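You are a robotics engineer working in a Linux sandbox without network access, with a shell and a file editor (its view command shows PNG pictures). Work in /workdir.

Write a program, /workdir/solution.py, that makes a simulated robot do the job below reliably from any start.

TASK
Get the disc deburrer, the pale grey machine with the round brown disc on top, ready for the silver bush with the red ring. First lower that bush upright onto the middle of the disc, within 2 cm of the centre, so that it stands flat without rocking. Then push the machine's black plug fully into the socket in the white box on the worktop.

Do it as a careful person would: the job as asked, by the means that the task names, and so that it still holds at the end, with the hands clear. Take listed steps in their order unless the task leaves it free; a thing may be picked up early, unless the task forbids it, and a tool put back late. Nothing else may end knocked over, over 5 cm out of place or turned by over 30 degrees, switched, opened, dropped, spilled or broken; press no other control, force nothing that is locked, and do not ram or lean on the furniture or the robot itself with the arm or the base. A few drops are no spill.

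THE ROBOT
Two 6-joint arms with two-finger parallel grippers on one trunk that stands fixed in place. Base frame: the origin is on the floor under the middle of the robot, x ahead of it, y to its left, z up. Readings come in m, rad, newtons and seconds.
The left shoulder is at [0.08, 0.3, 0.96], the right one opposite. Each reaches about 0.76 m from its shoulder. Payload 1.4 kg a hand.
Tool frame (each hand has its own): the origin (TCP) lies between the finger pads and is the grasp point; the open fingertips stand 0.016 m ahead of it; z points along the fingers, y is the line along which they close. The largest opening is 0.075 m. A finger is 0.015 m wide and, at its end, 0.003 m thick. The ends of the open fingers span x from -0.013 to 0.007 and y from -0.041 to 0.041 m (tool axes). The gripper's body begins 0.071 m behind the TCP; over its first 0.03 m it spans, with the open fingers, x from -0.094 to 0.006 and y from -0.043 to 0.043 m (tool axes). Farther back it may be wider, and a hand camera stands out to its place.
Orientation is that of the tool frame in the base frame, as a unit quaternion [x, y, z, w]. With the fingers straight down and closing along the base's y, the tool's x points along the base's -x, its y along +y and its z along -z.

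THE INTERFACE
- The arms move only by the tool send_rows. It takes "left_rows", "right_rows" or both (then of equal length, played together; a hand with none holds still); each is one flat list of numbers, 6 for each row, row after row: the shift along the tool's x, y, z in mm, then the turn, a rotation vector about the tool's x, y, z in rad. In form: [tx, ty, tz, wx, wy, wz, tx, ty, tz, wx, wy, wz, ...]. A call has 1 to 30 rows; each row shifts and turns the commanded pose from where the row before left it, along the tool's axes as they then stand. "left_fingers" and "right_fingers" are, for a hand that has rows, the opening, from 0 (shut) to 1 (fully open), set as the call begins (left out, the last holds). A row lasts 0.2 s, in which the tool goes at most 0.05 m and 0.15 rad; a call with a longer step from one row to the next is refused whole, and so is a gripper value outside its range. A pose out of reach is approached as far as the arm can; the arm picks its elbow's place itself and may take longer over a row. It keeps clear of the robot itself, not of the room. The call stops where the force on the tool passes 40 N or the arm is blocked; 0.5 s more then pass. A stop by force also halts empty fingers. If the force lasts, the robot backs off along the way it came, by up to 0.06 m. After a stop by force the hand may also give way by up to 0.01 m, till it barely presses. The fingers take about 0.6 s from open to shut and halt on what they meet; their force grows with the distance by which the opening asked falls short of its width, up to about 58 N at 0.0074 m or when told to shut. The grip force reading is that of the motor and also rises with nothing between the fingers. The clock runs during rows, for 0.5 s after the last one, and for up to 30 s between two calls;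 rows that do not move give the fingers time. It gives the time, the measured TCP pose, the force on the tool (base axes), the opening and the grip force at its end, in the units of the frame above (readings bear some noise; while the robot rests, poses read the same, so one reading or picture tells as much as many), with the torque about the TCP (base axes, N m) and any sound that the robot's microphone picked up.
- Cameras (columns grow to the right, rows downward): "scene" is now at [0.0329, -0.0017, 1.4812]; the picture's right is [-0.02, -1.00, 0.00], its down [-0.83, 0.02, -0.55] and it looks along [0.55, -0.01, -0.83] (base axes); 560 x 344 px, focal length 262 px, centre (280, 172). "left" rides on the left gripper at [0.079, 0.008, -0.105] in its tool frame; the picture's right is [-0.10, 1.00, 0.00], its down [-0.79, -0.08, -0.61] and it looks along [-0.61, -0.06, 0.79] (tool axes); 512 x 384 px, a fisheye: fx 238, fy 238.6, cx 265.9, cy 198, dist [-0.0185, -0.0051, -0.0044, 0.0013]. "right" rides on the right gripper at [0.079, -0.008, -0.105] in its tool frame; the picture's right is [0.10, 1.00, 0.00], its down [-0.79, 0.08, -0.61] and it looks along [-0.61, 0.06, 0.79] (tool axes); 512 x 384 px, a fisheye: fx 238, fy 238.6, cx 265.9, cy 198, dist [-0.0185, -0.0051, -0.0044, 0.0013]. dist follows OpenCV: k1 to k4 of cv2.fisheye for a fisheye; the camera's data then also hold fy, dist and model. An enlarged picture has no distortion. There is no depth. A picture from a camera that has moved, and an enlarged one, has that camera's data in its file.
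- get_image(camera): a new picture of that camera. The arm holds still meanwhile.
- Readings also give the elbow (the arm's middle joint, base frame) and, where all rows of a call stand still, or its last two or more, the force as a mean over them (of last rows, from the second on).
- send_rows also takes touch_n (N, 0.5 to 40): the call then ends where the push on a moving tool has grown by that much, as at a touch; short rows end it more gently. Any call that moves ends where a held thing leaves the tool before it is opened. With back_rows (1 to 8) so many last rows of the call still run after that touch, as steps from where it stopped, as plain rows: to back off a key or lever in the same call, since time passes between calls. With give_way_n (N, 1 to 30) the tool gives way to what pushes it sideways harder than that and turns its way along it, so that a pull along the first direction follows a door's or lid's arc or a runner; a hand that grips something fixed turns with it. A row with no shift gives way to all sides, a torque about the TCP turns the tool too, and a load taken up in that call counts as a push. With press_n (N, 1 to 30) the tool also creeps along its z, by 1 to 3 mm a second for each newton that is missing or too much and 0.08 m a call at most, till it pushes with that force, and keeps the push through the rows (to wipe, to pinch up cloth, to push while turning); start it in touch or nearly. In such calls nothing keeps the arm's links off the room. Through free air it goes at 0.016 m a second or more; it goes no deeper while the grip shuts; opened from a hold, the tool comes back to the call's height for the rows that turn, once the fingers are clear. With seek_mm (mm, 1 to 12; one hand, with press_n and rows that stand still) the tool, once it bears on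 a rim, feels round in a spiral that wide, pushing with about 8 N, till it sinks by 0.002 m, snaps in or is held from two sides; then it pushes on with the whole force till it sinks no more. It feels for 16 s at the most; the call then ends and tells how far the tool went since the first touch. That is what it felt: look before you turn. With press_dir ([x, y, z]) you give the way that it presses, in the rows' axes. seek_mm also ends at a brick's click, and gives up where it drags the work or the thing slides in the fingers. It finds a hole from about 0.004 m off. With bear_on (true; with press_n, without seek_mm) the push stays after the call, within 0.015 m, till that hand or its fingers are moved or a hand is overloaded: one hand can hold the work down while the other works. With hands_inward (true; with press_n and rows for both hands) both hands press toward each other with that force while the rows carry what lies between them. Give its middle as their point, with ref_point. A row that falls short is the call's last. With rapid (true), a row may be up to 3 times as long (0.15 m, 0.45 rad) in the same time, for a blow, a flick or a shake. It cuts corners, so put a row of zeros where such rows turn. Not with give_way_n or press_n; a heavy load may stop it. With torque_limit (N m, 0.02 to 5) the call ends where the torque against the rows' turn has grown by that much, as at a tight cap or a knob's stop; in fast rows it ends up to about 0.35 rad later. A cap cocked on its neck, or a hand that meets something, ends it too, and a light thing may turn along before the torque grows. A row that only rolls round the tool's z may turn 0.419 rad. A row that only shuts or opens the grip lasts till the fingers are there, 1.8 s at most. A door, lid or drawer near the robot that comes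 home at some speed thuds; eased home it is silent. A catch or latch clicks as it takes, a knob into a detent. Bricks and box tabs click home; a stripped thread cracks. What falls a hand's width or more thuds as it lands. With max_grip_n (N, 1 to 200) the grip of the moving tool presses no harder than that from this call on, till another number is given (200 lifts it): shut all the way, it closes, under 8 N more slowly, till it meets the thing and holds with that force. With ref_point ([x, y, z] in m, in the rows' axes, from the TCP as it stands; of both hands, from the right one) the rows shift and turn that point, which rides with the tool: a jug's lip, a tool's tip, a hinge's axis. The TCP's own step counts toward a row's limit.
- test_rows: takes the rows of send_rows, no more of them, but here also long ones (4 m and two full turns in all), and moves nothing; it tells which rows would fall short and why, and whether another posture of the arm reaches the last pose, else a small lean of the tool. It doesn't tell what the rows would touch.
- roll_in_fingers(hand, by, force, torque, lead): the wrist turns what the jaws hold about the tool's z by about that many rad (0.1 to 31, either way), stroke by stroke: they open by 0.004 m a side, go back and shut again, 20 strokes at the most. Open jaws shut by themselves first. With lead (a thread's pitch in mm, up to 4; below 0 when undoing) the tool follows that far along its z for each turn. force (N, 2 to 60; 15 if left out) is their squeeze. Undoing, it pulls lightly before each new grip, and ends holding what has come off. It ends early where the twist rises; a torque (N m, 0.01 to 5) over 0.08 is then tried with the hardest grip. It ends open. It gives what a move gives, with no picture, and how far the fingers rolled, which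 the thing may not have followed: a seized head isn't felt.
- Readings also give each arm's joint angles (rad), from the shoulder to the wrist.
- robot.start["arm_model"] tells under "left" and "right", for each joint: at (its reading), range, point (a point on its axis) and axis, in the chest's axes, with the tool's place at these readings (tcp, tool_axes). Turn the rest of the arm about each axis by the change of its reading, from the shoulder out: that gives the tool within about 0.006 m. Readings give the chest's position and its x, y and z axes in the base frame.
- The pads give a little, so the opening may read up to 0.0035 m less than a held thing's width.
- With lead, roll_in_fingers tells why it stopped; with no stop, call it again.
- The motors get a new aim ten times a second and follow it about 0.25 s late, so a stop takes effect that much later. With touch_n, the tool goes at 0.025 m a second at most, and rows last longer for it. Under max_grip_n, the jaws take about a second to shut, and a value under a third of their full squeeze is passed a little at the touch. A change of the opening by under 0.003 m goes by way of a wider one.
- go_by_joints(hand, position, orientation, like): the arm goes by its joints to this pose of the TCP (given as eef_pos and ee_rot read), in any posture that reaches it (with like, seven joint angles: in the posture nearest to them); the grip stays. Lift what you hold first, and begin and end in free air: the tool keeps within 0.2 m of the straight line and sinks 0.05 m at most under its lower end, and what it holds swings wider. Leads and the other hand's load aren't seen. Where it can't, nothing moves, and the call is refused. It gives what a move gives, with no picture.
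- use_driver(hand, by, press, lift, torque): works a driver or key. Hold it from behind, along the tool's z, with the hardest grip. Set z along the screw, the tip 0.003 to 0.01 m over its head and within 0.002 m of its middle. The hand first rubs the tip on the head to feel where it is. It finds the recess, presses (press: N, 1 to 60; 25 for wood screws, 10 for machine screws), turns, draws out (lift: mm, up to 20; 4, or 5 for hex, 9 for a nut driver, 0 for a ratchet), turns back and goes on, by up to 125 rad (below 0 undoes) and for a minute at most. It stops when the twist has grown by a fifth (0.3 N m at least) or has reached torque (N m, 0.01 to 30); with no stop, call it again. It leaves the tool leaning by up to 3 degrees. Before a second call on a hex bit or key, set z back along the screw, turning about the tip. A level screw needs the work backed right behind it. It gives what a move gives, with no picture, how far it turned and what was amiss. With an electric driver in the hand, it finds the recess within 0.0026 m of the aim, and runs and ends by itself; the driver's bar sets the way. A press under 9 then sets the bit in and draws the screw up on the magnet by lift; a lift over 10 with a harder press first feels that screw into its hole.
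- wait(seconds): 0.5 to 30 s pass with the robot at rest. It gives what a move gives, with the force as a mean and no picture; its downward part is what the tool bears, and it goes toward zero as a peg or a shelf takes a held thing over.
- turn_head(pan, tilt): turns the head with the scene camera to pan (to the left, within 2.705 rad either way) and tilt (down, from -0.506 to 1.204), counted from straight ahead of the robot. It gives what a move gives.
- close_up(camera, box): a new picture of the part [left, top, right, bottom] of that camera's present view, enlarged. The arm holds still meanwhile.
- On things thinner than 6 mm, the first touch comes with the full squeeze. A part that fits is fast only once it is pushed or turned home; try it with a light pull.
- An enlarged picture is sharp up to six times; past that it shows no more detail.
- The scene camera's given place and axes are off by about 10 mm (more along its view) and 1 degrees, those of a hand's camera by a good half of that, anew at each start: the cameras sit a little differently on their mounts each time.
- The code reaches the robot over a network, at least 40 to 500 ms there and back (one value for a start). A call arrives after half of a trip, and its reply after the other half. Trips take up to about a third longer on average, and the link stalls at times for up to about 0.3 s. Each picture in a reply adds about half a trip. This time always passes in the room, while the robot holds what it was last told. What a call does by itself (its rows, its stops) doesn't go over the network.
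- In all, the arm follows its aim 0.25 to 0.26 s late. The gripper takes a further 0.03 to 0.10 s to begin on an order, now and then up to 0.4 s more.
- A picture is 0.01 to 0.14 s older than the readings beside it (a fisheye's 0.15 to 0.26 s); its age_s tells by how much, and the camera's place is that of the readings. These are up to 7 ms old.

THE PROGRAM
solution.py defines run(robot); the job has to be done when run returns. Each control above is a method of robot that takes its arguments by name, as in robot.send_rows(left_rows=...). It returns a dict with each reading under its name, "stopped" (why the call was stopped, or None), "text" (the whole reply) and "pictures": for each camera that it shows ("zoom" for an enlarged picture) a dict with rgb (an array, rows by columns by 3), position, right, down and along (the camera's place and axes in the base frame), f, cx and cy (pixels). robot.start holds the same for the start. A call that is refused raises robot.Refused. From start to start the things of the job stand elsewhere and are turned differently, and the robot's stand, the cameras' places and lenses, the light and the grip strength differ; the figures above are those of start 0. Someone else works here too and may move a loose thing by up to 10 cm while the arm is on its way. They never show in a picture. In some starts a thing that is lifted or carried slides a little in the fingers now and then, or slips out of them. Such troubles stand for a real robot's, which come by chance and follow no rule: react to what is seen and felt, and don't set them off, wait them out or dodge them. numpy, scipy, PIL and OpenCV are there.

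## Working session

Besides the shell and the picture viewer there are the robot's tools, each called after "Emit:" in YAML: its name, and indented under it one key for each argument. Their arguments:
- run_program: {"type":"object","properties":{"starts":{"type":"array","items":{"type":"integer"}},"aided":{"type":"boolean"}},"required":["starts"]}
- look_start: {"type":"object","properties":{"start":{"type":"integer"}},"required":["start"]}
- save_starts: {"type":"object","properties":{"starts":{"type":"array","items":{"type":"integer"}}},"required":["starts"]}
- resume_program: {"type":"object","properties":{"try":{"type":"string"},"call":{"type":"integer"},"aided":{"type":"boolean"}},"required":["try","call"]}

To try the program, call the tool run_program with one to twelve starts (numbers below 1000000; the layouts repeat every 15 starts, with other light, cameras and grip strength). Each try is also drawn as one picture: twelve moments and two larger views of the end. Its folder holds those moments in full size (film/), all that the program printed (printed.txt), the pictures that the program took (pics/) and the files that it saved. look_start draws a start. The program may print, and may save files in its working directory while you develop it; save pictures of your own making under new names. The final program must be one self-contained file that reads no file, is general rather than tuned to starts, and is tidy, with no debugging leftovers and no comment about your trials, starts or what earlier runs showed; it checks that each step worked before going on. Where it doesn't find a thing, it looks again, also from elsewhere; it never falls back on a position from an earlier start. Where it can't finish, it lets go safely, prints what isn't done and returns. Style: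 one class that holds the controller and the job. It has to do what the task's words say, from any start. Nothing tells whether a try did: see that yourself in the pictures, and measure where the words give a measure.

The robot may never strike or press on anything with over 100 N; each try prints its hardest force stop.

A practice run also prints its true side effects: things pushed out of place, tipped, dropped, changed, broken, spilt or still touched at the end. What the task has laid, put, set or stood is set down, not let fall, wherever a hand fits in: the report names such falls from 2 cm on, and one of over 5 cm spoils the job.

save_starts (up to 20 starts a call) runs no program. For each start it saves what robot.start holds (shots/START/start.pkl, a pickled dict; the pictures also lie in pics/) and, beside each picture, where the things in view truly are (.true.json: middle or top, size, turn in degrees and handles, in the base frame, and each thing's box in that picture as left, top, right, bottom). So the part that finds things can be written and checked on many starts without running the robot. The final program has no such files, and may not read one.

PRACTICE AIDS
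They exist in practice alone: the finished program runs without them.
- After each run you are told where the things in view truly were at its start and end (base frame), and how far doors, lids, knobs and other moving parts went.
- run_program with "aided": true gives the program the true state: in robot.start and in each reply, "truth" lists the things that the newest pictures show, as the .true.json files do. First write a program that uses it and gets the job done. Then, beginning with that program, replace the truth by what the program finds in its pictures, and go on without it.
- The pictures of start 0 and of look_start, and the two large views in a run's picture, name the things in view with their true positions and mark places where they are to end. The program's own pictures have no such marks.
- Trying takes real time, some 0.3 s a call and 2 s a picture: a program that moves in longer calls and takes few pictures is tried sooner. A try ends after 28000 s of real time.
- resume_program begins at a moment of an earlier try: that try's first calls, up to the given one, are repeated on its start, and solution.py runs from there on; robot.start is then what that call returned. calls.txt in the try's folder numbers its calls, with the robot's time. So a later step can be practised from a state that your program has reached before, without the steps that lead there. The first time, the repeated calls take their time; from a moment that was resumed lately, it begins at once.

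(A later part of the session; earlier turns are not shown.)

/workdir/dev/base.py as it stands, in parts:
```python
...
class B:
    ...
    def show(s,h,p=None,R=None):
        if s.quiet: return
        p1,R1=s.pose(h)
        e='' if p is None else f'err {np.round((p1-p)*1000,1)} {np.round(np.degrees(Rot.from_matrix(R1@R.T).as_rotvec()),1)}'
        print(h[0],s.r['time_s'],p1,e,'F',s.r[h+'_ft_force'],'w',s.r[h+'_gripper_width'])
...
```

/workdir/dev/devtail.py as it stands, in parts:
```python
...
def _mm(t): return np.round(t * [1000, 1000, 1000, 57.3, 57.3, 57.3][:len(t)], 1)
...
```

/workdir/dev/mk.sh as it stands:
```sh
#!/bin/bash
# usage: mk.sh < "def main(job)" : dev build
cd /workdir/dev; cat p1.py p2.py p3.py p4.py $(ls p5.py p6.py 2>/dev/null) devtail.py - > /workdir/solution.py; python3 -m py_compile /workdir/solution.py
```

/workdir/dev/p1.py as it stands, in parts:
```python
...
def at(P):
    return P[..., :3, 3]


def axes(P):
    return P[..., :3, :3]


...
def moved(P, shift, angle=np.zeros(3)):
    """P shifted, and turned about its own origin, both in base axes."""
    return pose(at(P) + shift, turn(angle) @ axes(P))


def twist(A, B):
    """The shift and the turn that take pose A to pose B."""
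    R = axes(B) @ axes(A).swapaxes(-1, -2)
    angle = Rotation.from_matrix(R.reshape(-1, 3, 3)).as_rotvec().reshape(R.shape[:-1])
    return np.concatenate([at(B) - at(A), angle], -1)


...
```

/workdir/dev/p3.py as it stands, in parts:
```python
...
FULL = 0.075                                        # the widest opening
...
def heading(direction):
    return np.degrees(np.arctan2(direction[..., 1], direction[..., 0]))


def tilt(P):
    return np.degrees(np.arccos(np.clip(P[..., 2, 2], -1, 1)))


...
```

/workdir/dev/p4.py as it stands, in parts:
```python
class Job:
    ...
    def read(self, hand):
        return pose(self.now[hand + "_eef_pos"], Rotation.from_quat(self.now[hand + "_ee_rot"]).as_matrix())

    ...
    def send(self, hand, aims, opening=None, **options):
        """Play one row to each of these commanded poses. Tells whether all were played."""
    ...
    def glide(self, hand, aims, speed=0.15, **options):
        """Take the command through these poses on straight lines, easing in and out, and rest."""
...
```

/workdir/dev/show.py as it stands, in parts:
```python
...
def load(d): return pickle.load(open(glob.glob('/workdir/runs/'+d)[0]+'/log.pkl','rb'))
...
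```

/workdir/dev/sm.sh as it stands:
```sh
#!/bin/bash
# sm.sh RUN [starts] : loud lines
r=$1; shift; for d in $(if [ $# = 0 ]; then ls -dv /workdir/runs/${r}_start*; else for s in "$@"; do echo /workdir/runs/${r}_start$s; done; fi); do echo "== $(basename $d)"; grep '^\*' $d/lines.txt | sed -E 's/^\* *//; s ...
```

Emit:
run_program:
  starts: [1,2,3,8,11,13,14]
  aided: true

```text
start 1: the program ran to its end; ended at 333 s after 145 calls; force stops 0; side effects: none; picture: runs/049_start1/film.png
truly, at the start (base frame, m): red-ringed short bush middle [0.561, 0.149, 0.899], turned 23.0 degrees; abrasive disc middle [0.647, 0.0, 0.961], turned to 0.0 degrees (shut 0.0, open 360.0); disc deburrer plug middle [0.68, -0.16, 0.891], turned -9.0 degrees; socket middle [0.607, -0.147, 0.898], turned 90.0 degrees; reject bin middle [0.69, 0.26, 0.915], turned 90.0 degrees; disc deburrer cord middle [0.689, -0.145, 0.889]; suction head middle [0.645, -0.53, 0.89], turned 90.0 degrees; vent button middle [0.645, -0.53, 0.922], slid to -0.0 (shut 0.0, open 0.003)
truly, at the end (base frame, m): red-ringed short bush middle [0.631, -0.001, 0.995], turned 24.0 degrees; abrasive disc middle [0.647, 0.0, 0.961], turned to 6.3 degrees (shut 0.0, open 360.0); disc deburrer plug middle [0.607, -0.147, 0.912], turned 90.0 degrees; socket middle [0.607, -0.147, 0.898], turned 90.0 degrees; reject bin middle [0.69, 0.26, 0.915], turned 90.0 degrees; disc deburrer cord middle [0.666, -0.12, 0.906]; vent button middle [0.645, -0.53, 0.922], slid to -0.0 (shut 0.0, open 0.003); suction head middle [0.645, -0.53, 0.89], turned 90.0 degrees
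truly, parts that move: abrasive disc turns from 0 (shut) to 360 (open) degrees: 0 at the start, 0 to 6.3 on the way, 6.3 at the end; vent button slides from 0 (shut) to 3 (open) mm: -0 at the start, -0 to -0 on the way, -0 at the end; parts scale tare button slides from 0 (shut) to 2 (open) mm: -0 at the start, -0 to -0 on the way, -0 at the end

start 2: the program ran to its end; ended at 239 s after 139 calls; force stops 0; side effects: none; picture: runs/049_start2/film.png
truly, at the start (base frame, m): red-ringed short bush middle [0.558, 0.12, 0.899], turned -127.0 degrees; abrasive disc middle [0.597, 0.0, 0.961], turned to 0.0 degrees (shut 0.0, open 360.0); disc deburrer plug middle [0.666, -0.14, 0.891], turned 35.0 degrees; socket middle [0.557, -0.147, 0.898], turned 90.0 degrees; reject bin middle [0.64, 0.26, 0.915], turned 90.0 degrees; suction head middle [0.595, -0.53, 0.89], turned 90.0 degrees; vent button middle [0.595, -0.53, 0.922], slid to -0.0 (shut 0.0, open 0.003); disc deburrer cord middle [0.667, -0.144, 0.888]; machined bush middle [0.8, -0.142, 0.902], turned 90.0 degrees; finished part carrier middle [0.8, -0.11, 0.876], turned 90.0 degrees
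truly, at the end (base frame, m): red-ringed short bush middle [0.595, 0.002, 0.995], turned -113.0 degrees; abrasive disc middle [0.597, 0.0, 0.961], turned to 12.6 degrees (shut 0.0, open 360.0); disc deburrer plug middle [0.557, -0.147, 0.912], turned 90.0 degrees; socket middle [0.557, -0.147, 0.898], turned 90.0 degrees; reject bin middle [0.64, 0.26, 0.915], turned 90.0 degrees; disc deburrer cord middle [0.623, -0.132, 0.894]; vent button middle [0.595, -0.53, 0.922], slid to -0.0 (shut 0.0, open 0.003); suction head middle [0.595, -0.53, 0.89], turned 90.0 degrees; machined bush middle [0.8, -0.142, 0.902], turned 90.0 degrees
truly, parts that move: abrasive disc turns from 0 (shut) to 360 (open) degrees: 0 at the start, -1.9 to 12.6 on the way, 12.6 at the end; vent button slides from 0 (shut) to 3 (open) mm: -0 at the start, -0 to -0 on the way, -0 at the end; parts scale tare button slides from 0 (shut) to 2 (open) mm: -0 at the start, -0 to -0 on the way, -0 at the end

start 3: the program ran to its end; ended at 341 s after 170 calls; force stops 0; side effects: none; picture: runs/049_start3/film.png
truly, at the start (base frame, m): red-ringed short bush middle [0.515, 0.207, 0.899], turned -164.0 degrees; abrasive disc middle [0.597, 0.05, 0.961], turned to 0.0 degrees (shut 0.0, open 360.0); disc deburrer plug middle [0.651, -0.085, 0.891], turned 25.0 degrees; socket middle [0.557, -0.097, 0.898], turned 90.0 degrees; reject bin middle [0.64, 0.31, 0.915], turned 90.0 degrees; suction head middle [0.595, -0.48, 0.89], turned 90.0 degrees; vent button middle [0.595, -0.48, 0.922], slid to -0.0 (shut 0.0, open 0.003); disc deburrer cord middle [0.653, -0.094, 0.887]; black nest plate middle [0.499, -0.687, 0.8], turned 90.0 degrees
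truly, at the end (base frame, m): red-ringed short bush middle [0.592, 0.05, 0.995], turned 161.0 degrees; abrasive disc middle [0.597, 0.05, 0.961], turned to -14.3 degrees (shut 0.0, open 360.0); disc deburrer plug middle [0.557, -0.097, 0.912], turned 90.0 degrees; socket middle [0.557, -0.097, 0.898], turned 90.0 degrees; reject bin middle [0.64, 0.31, 0.915], turned 90.0 degrees; vent button middle [0.595, -0.48, 0.922], slid to -0.0 (shut 0.0, open 0.003); suction head middle [0.595, -0.48, 0.89], turned 90.0 degrees; disc deburrer cord middle [0.621, -0.081, 0.894]
truly, parts that move: abrasive disc turns from 0 (shut) to 360 (open) degrees: 0 at the start, -14.3 to 0.2 on the way, -14.3 at the end; vent button slides from 0 (shut) to 3 (open) mm: -0 at the start, -0 to -0 on the way, -0 at the end; parts scale tare button slides from 0 (shut) to 2 (open) mm: -0 at the start, -0 to -0 on the way, -0 at the end

start 8: the program ran to its end; ended at 284 s after 156 calls; force stops 0; side effects: none; picture: runs/049_start8/film.png
truly, at the start (base frame, m): red-ringed short bush middle [0.485, 0.13, 0.899], turned 33.0 degrees; abrasive disc middle [0.547, 0.0, 0.961], turned to 0.0 degrees (shut 0.0, open 360.0); disc deburrer plug middle [0.592, -0.152, 0.892], turned -133.0 degrees; socket middle [0.507, -0.147, 0.898], turned 90.0 degrees; disc deburrer cord middle [0.59, -0.129, 0.891]; suction head middle [0.545, -0.53, 0.89], turned 90.0 degrees; vent button middle [0.545, -0.53, 0.922], slid to -0.0 (shut 0.0, open 0.003); reject bin middle [0.59, 0.26, 0.915], turned 90.0 degrees; machined bush middle [0.75, -0.142, 0.902], turned 90.0 degrees; finished part carrier middle [0.75, -0.11, 0.876], turned 90.0 degrees; square cover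 plate middle [0.826, -0.31, 0.871], turned 86.0 degrees; square cover plate middle [0.828, -0.415, 0.871], turned 91.0 degrees; machined bush middle [0.818, -0.142, 0.902], turned 90.0 degrees
truly, at the end (base frame, m): red-ringed short bush middle [0.545, 0.001, 0.995], turned 55.0 degrees; abrasive disc middle [0.547, 0.0, 0.961], turned to 30.9 degrees (shut 0.0, open 360.0); disc deburrer plug middle [0.507, -0.147, 0.912], turned 90.0 degrees; socket middle [0.507, -0.147, 0.898], turned 90.0 degrees; reject bin middle [0.59, 0.26, 0.915], turned 90.0 degrees; disc deburrer cord middle [0.579, -0.134, 0.899]; vent button middle [0.545, -0.53, 0.922], slid to -0.0 (shut 0.0, open 0.003); suction head middle [0.545, -0.53, 0.89], turned 90.0 degrees; machined bush middle [0.75, -0.142, 0.902], turned 90.0 degrees; lid middle [0.83, 0.27, 0.933], turned 90.0 degrees; finished part carrier middle [0.75, -0.11, 0.876], turned 90.0 degrees; sample tin middle [0.83, 0.27, 0.9], turned 90.0 degrees
truly, parts that move: abrasive disc turns from 0 (shut) to 360 (open) degrees: 0 at the start, 0 to 30.9 on the way, 30.9 at the end; vent button slides from 0 (shut) to 3 (open) mm: -0 at the start, -0 to -0 on the way, -0 at the end; parts scale tare button slides from 0 (shut) to 2 (open) mm: -0 at the start, -0 to -0 on the way, -0 at the end

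start 11: the program ran to its end; ended at 74 s after 47 calls; force stops 0; side effects: bush tipped; bush was dropped, not set down; red-ringed short bush was let fall 9 cm into its place; picture: runs/049_start11/film.png
truly, at the start (base frame, m): red-ringed short bush middle [0.511, 0.219, 0.899], turned 3.0 degrees; abrasive disc middle [0.597, 0.0, 0.961], turned to 0.0 degrees (shut 0.0, open 360.0); disc deburrer plug middle [0.666, -0.121, 0.891], turned -148.0 degrees; socket middle [0.557, -0.147, 0.898], turned 90.0 degrees; reject bin middle [0.64, 0.26, 0.915], turned 90.0 degrees; suction head middle [0.595, -0.53, 0.89], turned 90.0 degrees; disc deburrer cord middle [0.642, -0.119, 0.892]; vent button middle [0.595, -0.53, 0.922], slid to -0.0 (shut 0.0, open 0.003); machined bush middle [0.8, -0.142, 0.902], turned 90.0 degrees; finished part carrier middle [0.8, -0.11, 0.876], turned 90.0 degrees
truly, at the end (base frame, m): red-ringed short bush middle [0.517, 0.265, 0.888], turned -3.0 degrees; abrasive disc middle [0.597, 0.0, 0.961], turned to 0.0 degrees (shut 0.0, open 360.0); disc deburrer plug middle [0.666, -0.121, 0.891], turned -148.0 degrees; socket middle [0.557, -0.147, 0.898], turned 90.0 degrees; suction head middle [0.595, -0.53, 0.89], turned 90.0 degrees; disc deburrer cord middle [0.642, -0.119, 0.892]; vent button middle [0.595, -0.53, 0.922], slid to -0.0 (shut 0.0, open 0.003); reject bin middle [0.64, 0.26, 0.915], turned 90.0 degrees; machined bush middle [0.8, -0.142, 0.902], turned 90.0 degrees; finished part carrier middle [0.8, -0.11, 0.876], turned 90.0 degrees
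truly, parts that move: abrasive disc turns from 0 (shut) to 360 (open) degrees: 0 at the start, 0 to 0 on the way, 0 at the end; vent button slides from 0 (shut) to 3 (open) mm: -0 at the start, -0 to -0 on the way, -0 at the end
the bush is not to be seen

start 13: the program ran to its end; ended at 387 s after 217 calls; force stops 4, the hardest at 52 N; side effects: none; picture: runs/049_start13/film.png
truly, at the start (base frame, m): red-ringed short bush middle [0.568, 0.098, 0.899], turned 152.0 degrees; abrasive disc middle [0.647, -0.05, 0.961], turned to 0.0 degrees (shut 0.0, open 360.0); disc deburrer plug middle [0.713, -0.201, 0.891], turned 3.0 degrees; socket middle [0.607, -0.197, 0.898], turned 90.0 degrees; reject bin middle [0.69, 0.21, 0.915], turned 90.0 degrees; suction head middle [0.645, -0.58, 0.89], turned 90.0 degrees; vent button middle [0.645, -0.58, 0.922], slid to -0.0 (shut 0.0, open 0.003)
truly, at the end (base frame, m): red-ringed short bush middle [0.646, -0.047, 0.995], turned 157.0 degrees; abrasive disc middle [0.647, -0.05, 0.961], turned to 14.5 degrees (shut 0.0, open 360.0); disc deburrer plug middle [0.607, -0.197, 0.912], turned 90.0 degrees; socket middle [0.607, -0.197, 0.898], turned 90.0 degrees; reject bin middle [0.69, 0.21, 0.915], turned 90.0 degrees; disc deburrer cord middle [0.672, -0.178, 0.893]; vent button middle [0.645, -0.58, 0.922], slid to -0.0 (shut 0.0, open 0.003); suction head middle [0.645, -0.58, 0.89], turned 90.0 degrees
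truly, parts that move: abrasive disc turns from 0 (shut) to 360 (open) degrees: 0 at the start, -1.7 to 14.5 on the way, 14.5 at the end; vent button slides from 0 (shut) to 3 (open) mm: -0 at the start, -0 to -0 on the way, -0 at the end; parts scale tare button slides from 0 (shut) to 2 (open) mm: -0 at the start, -0 to -0 on the way, -0 at the end

start 14: the program ran to its end; ended at 155 s after 97 calls; force stops 0; side effects: none; picture: runs/049_start14/film.png
truly, at the start (base frame, m): red-ringed short bush middle [0.5, 0.163, 0.899], turned 71.0 degrees; abrasive disc middle [0.547, 0.0, 0.961], turned to 0.0 degrees (shut 0.0, open 360.0); disc deburrer plug middle [0.594, -0.179, 0.891], turned -77.0 degrees; socket middle [0.507, -0.147, 0.898], turned 90.0 degrees; disc deburrer cord middle [0.583, -0.143, 0.89]; suction head middle [0.545, -0.53, 0.89], turned 90.0 degrees; vent button middle [0.545, -0.53, 0.922], slid to -0.0 (shut 0.0, open 0.003); reject bin middle [0.59, 0.26, 0.915], turned 90.0 degrees; machined bush middle [0.75, -0.142, 0.902], turned 90.0 degrees; finished part carrier middle [0.75, -0.11, 0.876], turned 90.0 degrees; square cover plate middle [0.826, -0.31, 0.871], turned 86.0 degrees; square cover plate middle [0.828, -0.415, 0.871], turned 91.0 degrees; black nest plate middle [0.449, -0.737, 0.8], turned 90.0 degrees; machined bush middle [0.818, -0.142, 0.902], turned 90.0 degrees
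truly, at the end (base frame, m): red-ringed short bush middle [0.5, 0.163, 0.899], turned 71.0 degrees; abrasive disc middle [0.547, 0.0, 0.961], turned to 0.0 degrees (shut 0.0, open 360.0); disc deburrer plug middle [0.594, -0.179, 0.891], turned -77.0 degrees; socket middle [0.507, -0.147, 0.898], turned 90.0 degrees; reject bin middle [0.59, 0.26, 0.915], turned 90.0 degrees; disc deburrer cord middle [0.583, -0.143, 0.89]; suction head middle [0.545, -0.53, 0.89], turned 90.0 degrees; vent button middle [0.545, -0.53, 0.922], slid to -0.0 (shut 0.0, open 0.003); machined bush middle [0.75, -0.142, 0.902], turned 90.0 degrees; lid middle [0.83, 0.27, 0.933], turned 90.0 degrees; finished part carrier middle [0.75, -0.11, 0.876], turned 90.0 degrees; sample tin middle [0.83, 0.27, 0.9], turned 90.0 degrees; parts scale middle [0.82, 0.09, 0.879], turned 90.0 degrees; square cover plate middle [0.826, -0.31, 0.871], turned 86.0 degrees; square cover plate middle [0.828, -0.415, 0.871], turned 91.0 degrees; black nest plate middle [0.449, -0.737, 0.8], turned 90.0 degrees
truly, parts that move: abrasive disc turns from 0 (shut) to 360 (open) degrees: 0 at the start, 0 to 0 on the way, 0 at the end; vent button slides from 0 (shut) to 3 (open) mm: -0 at the start, -0 to -0 on the way, -0 at the end
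the bush does not stand on the middle of the disc
```

```bash
cd /workdir/dev; bash sm.sh 049 11 14 | head -30; for s in 1 2 3 8 13; do bash sm.sh 049 $s | grep -E '==|bush|hand|low|fail|left' ; done; sed -n '/low TRUE/,/bush from/p' ../runs/049_start8/lines.txt | head -8| cut -c1-140
```

```text
== 049_start11
13 bush from head [-80 225.4 -96.6] T [-86 219 29] yaw 3 tilt 0
13 plan bush 0.3 [np.float64(0.025), np.int64(0), np.int64(50)]
26 bush width 33.9 T [-86 219 29] yaw 2 tilt 0
27 left False the held thing left the tool; the commanded pose is no []
27 failed 0 T [-80 265 18] yaw -3 tilt 90
47 GAVE UP the bush is not to be seen
== 049_start14
13 bush from head [-44 167.9 -97.4] T [-47 163 29] yaw 71 tilt 0
13 plan bush 0.33 [np.float64(0.025), np.int64(30), np.int64(50)]
18 failed 0.0518 T [-47 163 29] yaw 71 tilt 0
24 bush from head [-43.8 167.9 -97.3] T [-47 163 29] yaw 71 tilt 0
24 plan bush 0.33 [np.float64(0.025), np.int64(30), np.int64(50)]
29 failed 0.0518 T [-47 163 29] yaw 71 tilt 0
35 bush from head [-43.9 167.9 -97.3] T [-47 163 29] yaw 71 tilt 0
35 plan bush 0.33 [np.float64(0.025), np.int64(30), np.int64(50)]
40 failed 0.0518 T [-47 163 29] yaw 71 tilt 0
46 bush from head [-43.9 167.9 -97.3] T [-47 163 29] yaw 71 tilt 0
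46 plan bush 0.33 [np.float64(0.025), np.int64(30), np.int64(50)]
51 failed 0.0518 T [-47 163 29] yaw 71 tilt 0
57 bush from head [-44 167.9 -97.3] T [-47 163 29] yaw 71 tilt 0
57 plan bush 0.33 [np.float64(0.025), np.int64(30), np.int64(50)]
62 failed 0.0518 T [-47 163 29] yaw 71 tilt 0
68 bush from head [-44 167.9 -97.3] T [-47 163 29] yaw 71 tilt 0
68 plan bush 0.33 [np.float64(0.025), np.int64(30), np.int64(50)]
73 failed 0.0518 T [-47 163 29] yaw 71 tilt 0
79 bush from head [-44 167.9 -97.3] T [-47 163 29] yaw 71 tilt 0
79 plan bush 0.33 [np.float64(0.025), np.int64(30), np.int64(50)]
84 failed 0.0518 T [-47 163 29] yaw 71 tilt 0
90 bush from head [-44 167.9 -97.3] T [-47 163 29] yaw 71 tilt 0
== 049_start1
13 bush from head [-80.9 153.3 -97.9] T [-86 149 29] yaw 23 tilt 0
13 plan bush 0.35 [np.float64(0.025), np.int64(0), np.int64(60)]
26 bush width 34.2 T [-86 151 29] yaw 23 tilt 1
29 in hand [-1.2 1.1 0.3 1.4 1.8 0.2] 0.0342 T [-77 149 174] yaw 24 tilt 4
36 in hand [-0.8 0.2 -0.6 -0.1 1 -0.1] 0.0342 T [-13 -13 142] yaw 19 tilt 2
43 low T [-6 -2 135] yaw 18 tilt 4 [5.5, -3.7, -0.1]
51 bush from head [-13.5 -0.6 -0.2] T [-16 -1 125] yaw 24 tilt 0
== 049_start2
13 bush from head [-40.4 117.8 -96.5] T [-39 120 29] yaw -127 tilt 0
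13 plan bush 0.92 [np.float64(0.025), np.int64(-55), np.int64(55)]
27 bush width 34 T [-38 120 29] yaw -127 tilt 0
30 in hand [-0.3 1.2 0.1 1.6 1.2 0.2] 0.034 T [-31 118 164] yaw -127 tilt 3
37 in hand [2 -4.7 1.4 -4.6 -1.8 -0.1] 0.034 T [0 -4 136] yaw -127 tilt 1
44 low T [2 -1 126] yaw -128 tilt 6 [8.0, -3.8, 2.2]
52 bush from head [-0.9 1.9 -0.7] T [-2 2 125] yaw -113 tilt 0
== 049_start3
13 bush from head [-78.4 158 -97.8] T [-82 157 29] yaw -164 tilt 0
13 plan bush 0.35 [np.float64(0.025), np.int64(0), np.int64(55)]
26 bush width 33.8 T [-82 152 29] yaw -165 tilt 2
27 left False the held thing left the tool; the commanded pose is no []
27 failed 0 T [-68 151 29] yaw -157 tilt 0
33 bush from head [-64.5 151.5 -97.8] T [-68 151 29] yaw -157 tilt 0
33 plan bush 0.35 [np.float64(0.025), np.int64(0), np.int64(55)]
47 bush width 34.4 T [-68 149 29] yaw -157 tilt 1
50 in hand [0.3 -1.9 0.7 -2.9 -7 -0.4] 0.0344 T [-56 146 172] yaw -156 tilt 4
58 in hand [0.8 0.6 0.4 1.6 -2.1 0.2] 0.0341 T [-2 10 146] yaw 175 tilt 7
68 low T [1 -4 135] yaw 176 tilt 4 [-5.4, 2.6, -1.1]
71 left False None ["left hand out of reach, approached as far as the arm can: row 1 (row 1: the arm can't take"]
76 bush from head [-3.6 0.6 -0.8] T [-5 0 125] yaw 161 tilt 0
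== 049_start8
13 bush from head [-59.8 133.8 -97.8] T [-62 130 29] yaw 33 tilt 0
13 plan bush 0.34 [np.float64(0.025), np.int64(-35), np.int64(55)]
26 bush width 33.9 T [-62 130 29] yaw 33 tilt 0
27 left False the held thing left the tool; the commanded pose is no []
27 failed 0 T [-57 135 29] yaw 25 tilt 0
33 bush from head [-55 139.3 -97.7] T [-57 135 29] yaw 25 tilt 0
33 plan bush 0.31 [np.float64(0.025), np.int64(-10), np.int64(50)]
44 bush width 33.9 T [-57 135 29] yaw 25 tilt 0
47 in hand [-4.2 0.7 0 0.4 5.4 0 ] 0.0339 T [-46 132 158] yaw 25 tilt 3
54 in hand [1.6 -0.5 -0.1 -0.3 -1.6 -0 ] 0.0339 T [0 -4 145] yaw 25 tilt 4
62 low T [-1 0 131] yaw 25 tilt 3 [-3.0, 1.9, -0.8]
65 left False None ["left hand out of reach, approached as far as the arm can: row 1 (row 1: the arm can't take"]
70 bush from head [-1.4 0.7 0.7] T [-2 1 125] yaw 55 tilt 0
== 049_start13
13 bush from head [-82.1 145.1 -96.8] T [-79 148 29] yaw 152 tilt 0
13 plan bush 0.43 [np.float64(0.025), np.int64(0), np.int64(65)]
18 failed 0.052 T [-79 148 29] yaw 152 tilt 0
24 bush from head [-81.7 145.2 -96.9] T [-79 148 29] yaw 152 tilt 0
24 plan bush 0.38 [np.float64(0.025), np.int64(0), np.int64(60)]
39 bush width 34 T [-79 150 29] yaw 153 tilt 3
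40 left False the held thing left the tool; the commanded pose is no []
40 failed 0 T [-57 154 29] yaw 153 tilt 0
46 bush from head [-61.8 150.9 -96.4] T [-57 154 29] yaw 153 tilt 0
46 plan bush 0.36 [np.float64(0.025), np.int64(5), np.int64(60)]
61 bush width 34 T [-56 156 30] yaw 156 tilt 4
64 in hand [-4.1 0.1 -2.1 2 4.5 0.1] 0.034 T [-48 154 160] yaw 156 tilt 7
71 in hand [-0 0.2 0 -0.3 -0.4 0.1] 0.0342 T [-12 0 148] yaw 141 tilt 7
81 low T [3 -1 126] yaw 142 tilt 3 [11.7, -9.4, 2.4]
89 bush from head [0.7 2.5 -0.5] T [-1 3 125] yaw 157 tilt 0
* 62  96.3 low TRUE [ -1.   0. 131.] yaw 25.0 tilt 3 [-3.0, 1.9, -0.8]
  63  99.7 down [-2.9  1.4 -2.3  0.7  1.1 -0.1] [2.0, -1.7, 5.0]
* 65 102.9 SEND left False None ["left hand out of reach, approached as far as the arm can: row 1 (row 1: the arm can't take"]
  69 111.5 bearings left True 0.76 0.68 [ 0.1 -0.1 -0.4 -0.6 -0.1 -0.3]
* 70 111.5 bush from head [-1.4  0.7  0.7] TRUE [ -2.   1. 125.] yaw 55.0 tilt 0
```

```bash
cd /workdir/dev; cat t_dbg.py; cat > t_mv.py <<'E'
exec(open('/workdir/dev/show.py').read().rsplit("if __name__",1)[0])
L=load(sys.argv[1]); st=L['state']; ref=st[sys.argv[4] if len(sys.argv)>4 else 'machine']
np.set_printoptions(precision=1,suppress=True)
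for h,aim,rd,wh,q,F,w,t in st['moves']:
    if float(sys.argv[2])<=t<=float(sys.argv[3]):
        print('%.1f'%t,(at(wh)-at(ref))*1000,'az %.1f lean %.1f roll %.1f'%(heading(wh[:3,1])-90,180-tilt(wh),np.degrees(wh[2,1])),'lead',twist(rd,aim)*[1000,1000,1000,57,57,57],np.round(q,2).tolist(),np.round(F),round(w*1000))
E
python3 t_mv.py 049_start8 88 108 | sed -E 's/ +/ /g'; echo; python3 t_mv.py 049_start1 $(grep 'low TRUE' ../runs/049_start1/lines.txt | awk '{print $3-6, $3+14}' | head -1) | sed -E 's/ +/ /g'
```

```text
exec(open('/workdir/dev/show.py').read().split("if __name__")[0])
L=load(sys.argv[1]); st=L['state']; k=[1000,1000,1000,57,57,57]; S=at(st['socket'])
for m in st['moves']:
    if float(sys.argv[2])<=m[7]<=float(sys.argv[3]): print('%.1f'%m[7],'aim',np.round((at(m[1])-S)*1000),'read',np.round((at(m[2])-S)*1000),'where',np.round((at(m[3])-S)*1000),'lean %.0f'%(180-tilt(m[3])),m[4],m[5],m[6])
89.0 [-1.2 -0.2 55.5] az -9.2 lean 53.7 roll -0.9 lead [ 2.4 0.5 12.9 -1. -1.6 0.4] [0.65, 0.51, 1.24, 0.44, 1.92, 0.33] [-2. 2. -2.] 34
90.4 [-3.3 1.4 46.1] az -9.2 lean 52.9 roll -0.4 lead [ 3.7 -0.3 10.6 -0.9 -1.9 0.3] [0.65, 0.51, 1.26, 0.43, 1.92, 0.32] [ 2. -2. 1.] 34
91.6 [-2.7 0.8 44.3] az -9.1 lean 53.0 roll -0.4 lead [ 4.5 -0.9 7.5 -0.7 -1.9 0.1] [0.65, 0.51, 1.27, 0.41, 1.92, 0.32] [ 0. -1. 1.] 34
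95.1 [-3.2 -0.6 33.5] az -9.5 lean 53.3 roll -0.2 lead [ 5.8 0.1 8.8 -0.7 -1.7 0.4] [0.65, 0.51, 1.32, 0.37, 1.92, 0.32] [ 1. -2. 0.] 34
96.3 [-2.8 0.6 32.7] az -9.3 lean 53.0 roll -0.2 lead [ 6.7 -0.1 8.3 -0.7 -1.8 0.4] [0.65, 0.51, 1.32, 0.37, 1.92, 0.32] [-3. 2. -1.] 34
99.7 [-4.7 1.7 25.3] az -9.4 lean 51.9 roll 0.2 lead [ -7.1 8.2 -24.5 3.1 3.7 -0.1] [0.65, 0.52, 1.32, 0.38, 1.92, 0.32] [ 2. -2. 5.] 34
101.1 [-4.5 1.6 24.8] az -9.4 lean 52.2 roll 0.2 lead [ -7.2 8.3 -29. 3.2 4. -0. ] [0.65, 0.52, 1.33, 0.37, 1.92, 0.32] [-2. 2. 2.] 34
102.9 [-4.1 1.2 25.8] az -9.5 lean 52.4 roll 0.1 lead [0. 0. 0. 0. 0. 0.] [0.65, 0.51, 1.33, 0.36, 1.92, 0.32] [-0. -0. 0.] 75
105.1 [-56.5 15.7 25.4] az -9.6 lean 52.4 roll 0.3 lead [ 5.7 -6.6 36. -0.2 -0.1 0.2] [0.7, 0.32, 1.61, 0.3, 1.95, 0.35] [ 4. -3. 0.] 75

78.0 [-2.3 0.8 27.6] az -3.7 lean 61.6 roll -1.0 lead [ 2.3 -0.6 20.4 -1.9 -2.3 0.3] [0.53, 0.98, 0.56, 0.65, 1.91, 0.25] [ 7. -4. 0.] 34
83.7 [-2.9 1.1 29.4] az -3.5 lean 62.1 roll -2.1 lead [ 2.6 -1.4 21.9 -1.8 -2.9 0.2] [0.54, 0.97, 0.6, 0.6, 1.9, 0.26] [ 6. -4. -0.] 34
87.5 [-10.2 4.1 18.6] az -3.5 lean 59.9 roll -1.2 lead [ -5. 2.7 -14.4 1.2 2.2 -0.2] [0.54, 0.95, 0.66, 0.61, 1.89, 0.27] [-5. 4. -1.] 34
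89.0 [-9.5 4.4 18.6] az -3.4 lean 60.1 roll -1.3 lead [ -5.7 2.4 -19.4 1.2 2.5 -0.3] [0.54, 0.94, 0.67, 0.6, 1.89, 0.27] [ 5. -2. 4.] 34
91.1 [-12. 5.6 9.6] az -3.7 lean 59.0 roll -0.8 lead [ -3.1 1.3 -10.6 0.7 1.4 0. ] [0.54, 0.94, 0.69, 0.6, 1.89, 0.27] [0. 0. 1.] 75
95.3 [-58.4 9.3 31.3] az -4.2 lean 58.1 roll 0.2 lead [-2.5 -0.1 7.6 -0.6 -0.9 0.3] [0.58, 0.71, 1.01, 0.54, 1.92, 0.28] [ 6. -4. 2.] 75
```

```bash
cd /workdir/dev; sed -n 1,8p ../runs/049_start14/lines.txt | cut -c1-140;  sed -n 1,8p ../runs/049_start13/lines.txt | cut -c1-140; python3 show.py 430 '049_start14@5' '049_start13@5' '049_start11@-8'
```

```text
  12  13.0 bearings left True 0.43 0.93 [ 54.9 -34.3   2.    3.3   2.6  -2.2]
* 13  13.0 bush from head [-44.  167.9 -97.4] TRUE [-47. 163.  29.] yaw 71.0 tilt 0
* 13  13.0 plan bush 0.33 [np.float64(0.025), np.int64(30), np.int64(50)]
  16  21.1 settle left True 1 [-0.3 -0.7  0.4 -0.1 -0.5  0.1] lead [-0.8  0.8 -4.1  0.4  0.4  0. ]
  18  22.2 bush 0.00 0.00
* 18  22.2 failed 0.0518 TRUE [-47. 163.  29.] yaw 71.0 tilt 0
  23  31.6 bearings left True 0.44 0.97 [0.8 1.2 1.5 0.7 0.6 0.7]
* 24  31.6 bush from head [-43.8 167.9 -97.3] TRUE [-47. 163.  29.] yaw 71.0 tilt 0
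  12  15.7 bearings left False 0.38 0.68 [0. 0. 0. 0. 0. 0.]
* 13  15.7 bush from head [-82.1 145.1 -96.8] TRUE [-79. 148.  29.] yaw 152.0 tilt 0
* 13  15.7 plan bush 0.43 [np.float64(0.025), np.int64(0), np.int64(65)]
  16  24.0 settle left True 1 [ 0.9 -0.5  0.1 -0.1  0.  -0.1] lead [-0.4  0.6 -5.9  0.1  0.2  0.5]
  18  25.3 bush 0.26 1.00
* 18  25.3 failed 0.052 TRUE [-79. 148.  29.] yaw 152.0 tilt 0
  23  34.8 bearings left True 0.56 0.82 [ 14.1  -3.1 -15.9   0.7   5.5   0.1]
* 24  34.8 bush from head [-81.7 145.2 -96.9] TRUE [-79. 148.  29.] yaw 152.0 tilt 0
```

View /workdir/dev/t.png

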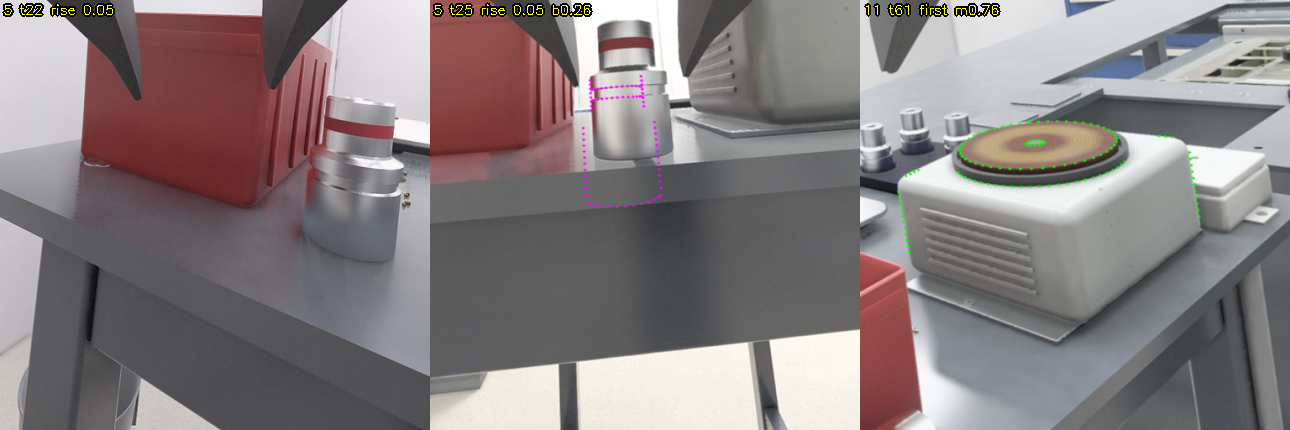

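```bash
cd /workdir/dev; python3 show.py 430 '049_start14@3' '049_start13@3' '049_start2@3'; cat > exp15.py <<'E'
RESUME=('049_start8',64)
def main(job):
    a=job.aim['left']; print(_mm(twist(job.read('left'),a)))
    job.send('left',[a]*4,FULL); print([l for l in job.now['text'].split('\n') if 'reach' in l or 'command' in l]); print([k for k in job.now if 'left' in k and len(k)>30])
    print(_mm(twist(job.read('left'),a)))
    job.send('left',[job.aim['left']]*4); print([l[:80] for l in job.now['text'].split('\n') if 'reach' in l or 'command' in l]); print(_mm(twist(job.read('left'),a)))
E
bash mk.sh < exp15.py
```

```text
(no output)
```

View /workdir/dev/t.png

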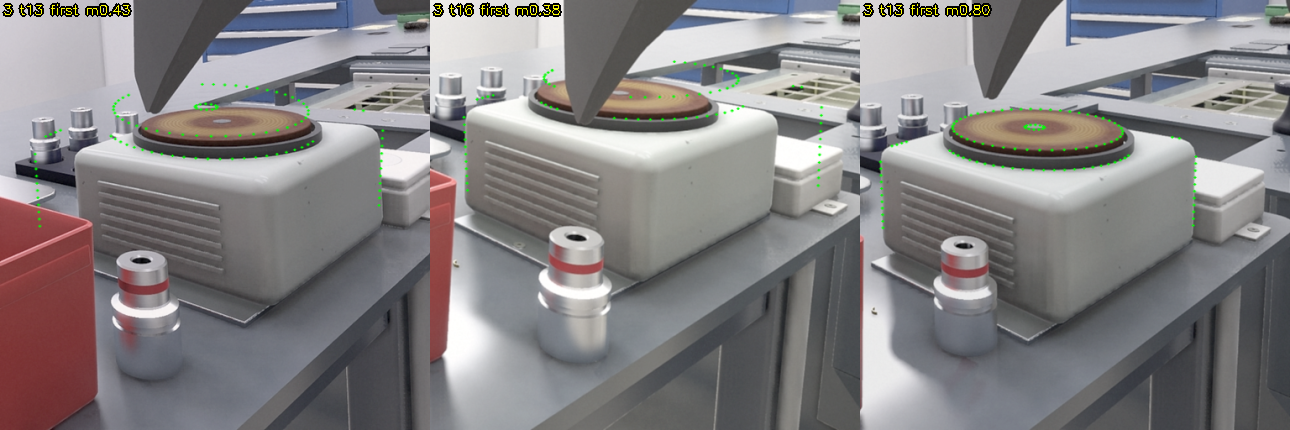

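Emit:
resume_program:
  try: "049_start8"
  call: 64
  aided: true

```text
start 8: the program ran to its end; ended at 105 s after 2 calls; force stops 0; side effects: none; picture: runs/050_start8/film.png
truly, at the start (base frame, m): red-ringed short bush middle [0.485, 0.13, 0.899], turned 33.0 degrees; abrasive disc middle [0.547, 0.0, 0.961], turned to 0.0 degrees (shut 0.0, open 360.0); disc deburrer plug middle [0.592, -0.152, 0.892], turned -133.0 degrees; socket middle [0.507, -0.147, 0.898], turned 90.0 degrees; disc deburrer cord middle [0.59, -0.129, 0.891]; suction head middle [0.545, -0.53, 0.89], turned 90.0 degrees; vent button middle [0.545, -0.53, 0.922], slid to -0.0 (shut 0.0, open 0.003); reject bin middle [0.59, 0.26, 0.915], turned 90.0 degrees; machined bush middle [0.75, -0.142, 0.902], turned 90.0 degrees; finished part carrier middle [0.75, -0.11, 0.876], turned 90.0 degrees; square cover plate middle [0.826, -0.31, 0.871], turned 86.0 degrees; square cover plate middle [0.828, -0.415, 0.871], turned 91.0 degrees; machined bush middle [0.818, -0.142, 0.902], turned 90.0 degrees
truly, at the end (base frame, m): red-ringed short bush middle [0.545, 0.002, 0.995], turned 25.0 degrees; abrasive disc middle [0.547, 0.0, 0.961], turned to 0.5 degrees (shut 0.0, open 360.0); disc deburrer plug middle [0.592, -0.152, 0.892], turned -133.0 degrees; socket middle [0.507, -0.147, 0.898], turned 90.0 degrees; disc deburrer cord middle [0.59, -0.129, 0.891]; finished part carrier middle [0.75, -0.11, 0.876], turned 90.0 degrees; machined bush middle [0.75, -0.142, 0.902], turned 90.0 degrees; suction head middle [0.545, -0.53, 0.89], turned 90.0 degrees; vent button middle [0.545, -0.53, 0.922], slid to -0.0 (shut 0.0, open 0.003); reject bin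 middle [0.59, 0.26, 0.915], turned 90.0 degrees; machined bush middle [0.818, -0.077, 0.902], turned 90.0 degrees; parts scale middle [0.82, 0.09, 0.879], turned 90.0 degrees; machined bush middle [0.818, -0.142, 0.902], turned 90.0 degrees; lid middle [0.83, 0.27, 0.933], turned 90.0 degrees; sample tin middle [0.83, 0.27, 0.9], turned 90.0 degrees; square cover plate middle [0.826, -0.31, 0.871], turned 86.0 degrees
truly, parts that move: abrasive disc turns from 0 (shut) to 360 (open) degrees: 0 at the start, 0 to 0.5 on the way, 0.5 at the end; vent button slides from 0 (shut) to 3 (open) mm: -0 at the start, -0 to -0 on the way, -0 at the end
[ -7.1   8.2 -28.9   3.2   4.   -0. ]
["left hand out of reach, approached as far as the arm can: row 1 (row 1: the arm can't take that pose from this posture; short by 0.0 m and 0.105 rad)"]
["left joints allow a turn about the tool's z of", 'left hand out of reach, approached as far as the arm can']
[ -7.4   8.8 -29.6   3.4   4.2   0. ]
[]
[ -7.3   8.8 -29.7   3.4   4.2   0. ]
```

```bash
cd /workdir/dev; cat > exp15.py <<'E'
RESUME=('049_start8',64)
def main(job):
    a=job.aim['left']
    job.send('left',[a]*4,FULL); r0=job.read('left')
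    for k in range(3):
        job.glide('left',[moved(job.aim['left'],0.02*Z)],0.05); print(_mm(twist(r0,job.aim['left'])),_mm(twist(r0,job.read('left'))),job.now['left_ft_force'])
    r=job.read('left')
    job.now.update(job.robot.go_by_joints(hand='left',position=at(r).tolist(),orientation=Rotation.from_matrix(axes(r)).as_quat().tolist(),like=job.now['left_joint angles'])); job.aim['left']=r
    print('joints',job.now['time_s'],_mm(twist(r,job.read('left'))),job.now['stopped'])
    job.glide('left',[moved(job.aim['left'],0.04*Z)],0.05); print(_mm(twist(job.read('left'),job.aim['left'])))
    job.glide('left',[moved(job.aim['left'],-0.04*Z)],0.05); print(_mm(twist(job.read('left'),job.aim['left'])))
E
bash mk.sh < exp15.py
```

```text
(no output)
```

Emit:
resume_program:
  try: "049_start8"
  call: 64

```text
start 8: the program ran to its end; ended at 114 s after 7 calls; force stops 0; side effects: none; picture: runs/051_start8/film.png
truly, at the start (base frame, m): red-ringed short bush middle [0.485, 0.13, 0.899], turned 33.0 degrees; abrasive disc middle [0.547, 0.0, 0.961], turned to 0.0 degrees (shut 0.0, open 360.0); disc deburrer plug middle [0.592, -0.152, 0.892], turned -133.0 degrees; socket middle [0.507, -0.147, 0.898], turned 90.0 degrees; disc deburrer cord middle [0.59, -0.129, 0.891]; suction head middle [0.545, -0.53, 0.89], turned 90.0 degrees; vent button middle [0.545, -0.53, 0.922], slid to -0.0 (shut 0.0, open 0.003); reject bin middle [0.59, 0.26, 0.915], turned 90.0 degrees; machined bush middle [0.75, -0.142, 0.902], turned 90.0 degrees; finished part carrier middle [0.75, -0.11, 0.876], turned 90.0 degrees; square cover plate middle [0.826, -0.31, 0.871], turned 86.0 degrees; square cover plate middle [0.828, -0.415, 0.871],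 turned 91.0 degrees; machined bush middle [0.818, -0.142, 0.902], turned 90.0 degrees
truly, at the end (base frame, m): red-ringed short bush middle [0.545, 0.001, 0.995], turned 31.0 degrees; abrasive disc middle [0.547, 0.0, 0.961], turned to 6.4 degrees (shut 0.0, open 360.0); disc deburrer plug middle [0.592, -0.152, 0.892], turned -133.0 degrees; socket middle [0.507, -0.147, 0.898], turned 90.0 degrees; disc deburrer cord middle [0.59, -0.129, 0.891]; brass chip middle [0.555, 0.165, 0.871], turned 168.0 degrees; suction head middle [0.545, -0.53, 0.89], turned 90.0 degrees; vent button middle [0.545, -0.53, 0.922], slid to -0.0 (shut 0.0, open 0.003); reject bin middle [0.59, 0.26, 0.915], turned 90.0 degrees; finished part carrier middle [0.75, -0.11, 0.876], turned 90.0 degrees; machined bush middle [0.75, -0.142, 0.902], turned 90.0 degrees; machined bush middle [0.818, -0.077, 0.902], turned 90.0 degrees; parts scale middle [0.82, 0.09, 0.879], turned 90.0 degrees; machined bush middle [0.818, -0.142, 0.902], turned 90.0 degrees; lid middle [0.83, 0.27, 0.933], turned 90.0 degrees; sample tin middle [0.83, 0.27, 0.9], turned 90.0 degrees
truly, parts that move: abrasive disc turns from 0 (shut) to 360 (open) degrees: 0 at the start, 0 to 6.7 on the way, 6.4 at the end; vent button slides from 0 (shut) to 3 (open) mm: -0 at the start, -0 to -0 on the way, -0 at the end
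[ 0.  0. 20.  0. -0. -0.] [-5.5  4.2 -9.2 -0.8 -1.3 -0.1] [-1.2, 0.3, -1.8]
[ 0.  0. 40. -0.  0.  0.] [-10.2   8.    1.2   0.4   0.6   0. ] [-1.3, 1.4, -1.8]
[ 0.  0. 60.  0. -0.  0.] [-9.4  8.1 22.9  0.3  0.3 -0. ] [-3.3, 2.5, -2.4]
joints 109.4 [ 0.2 -1.   0.4 -0.1 -0.1 -0. ] None
[ 1.3 -0.1 -3.   0.5  0.5 -0.1]
[-0.1  1.1  4.2 -0.3 -0.5  0. ]
```

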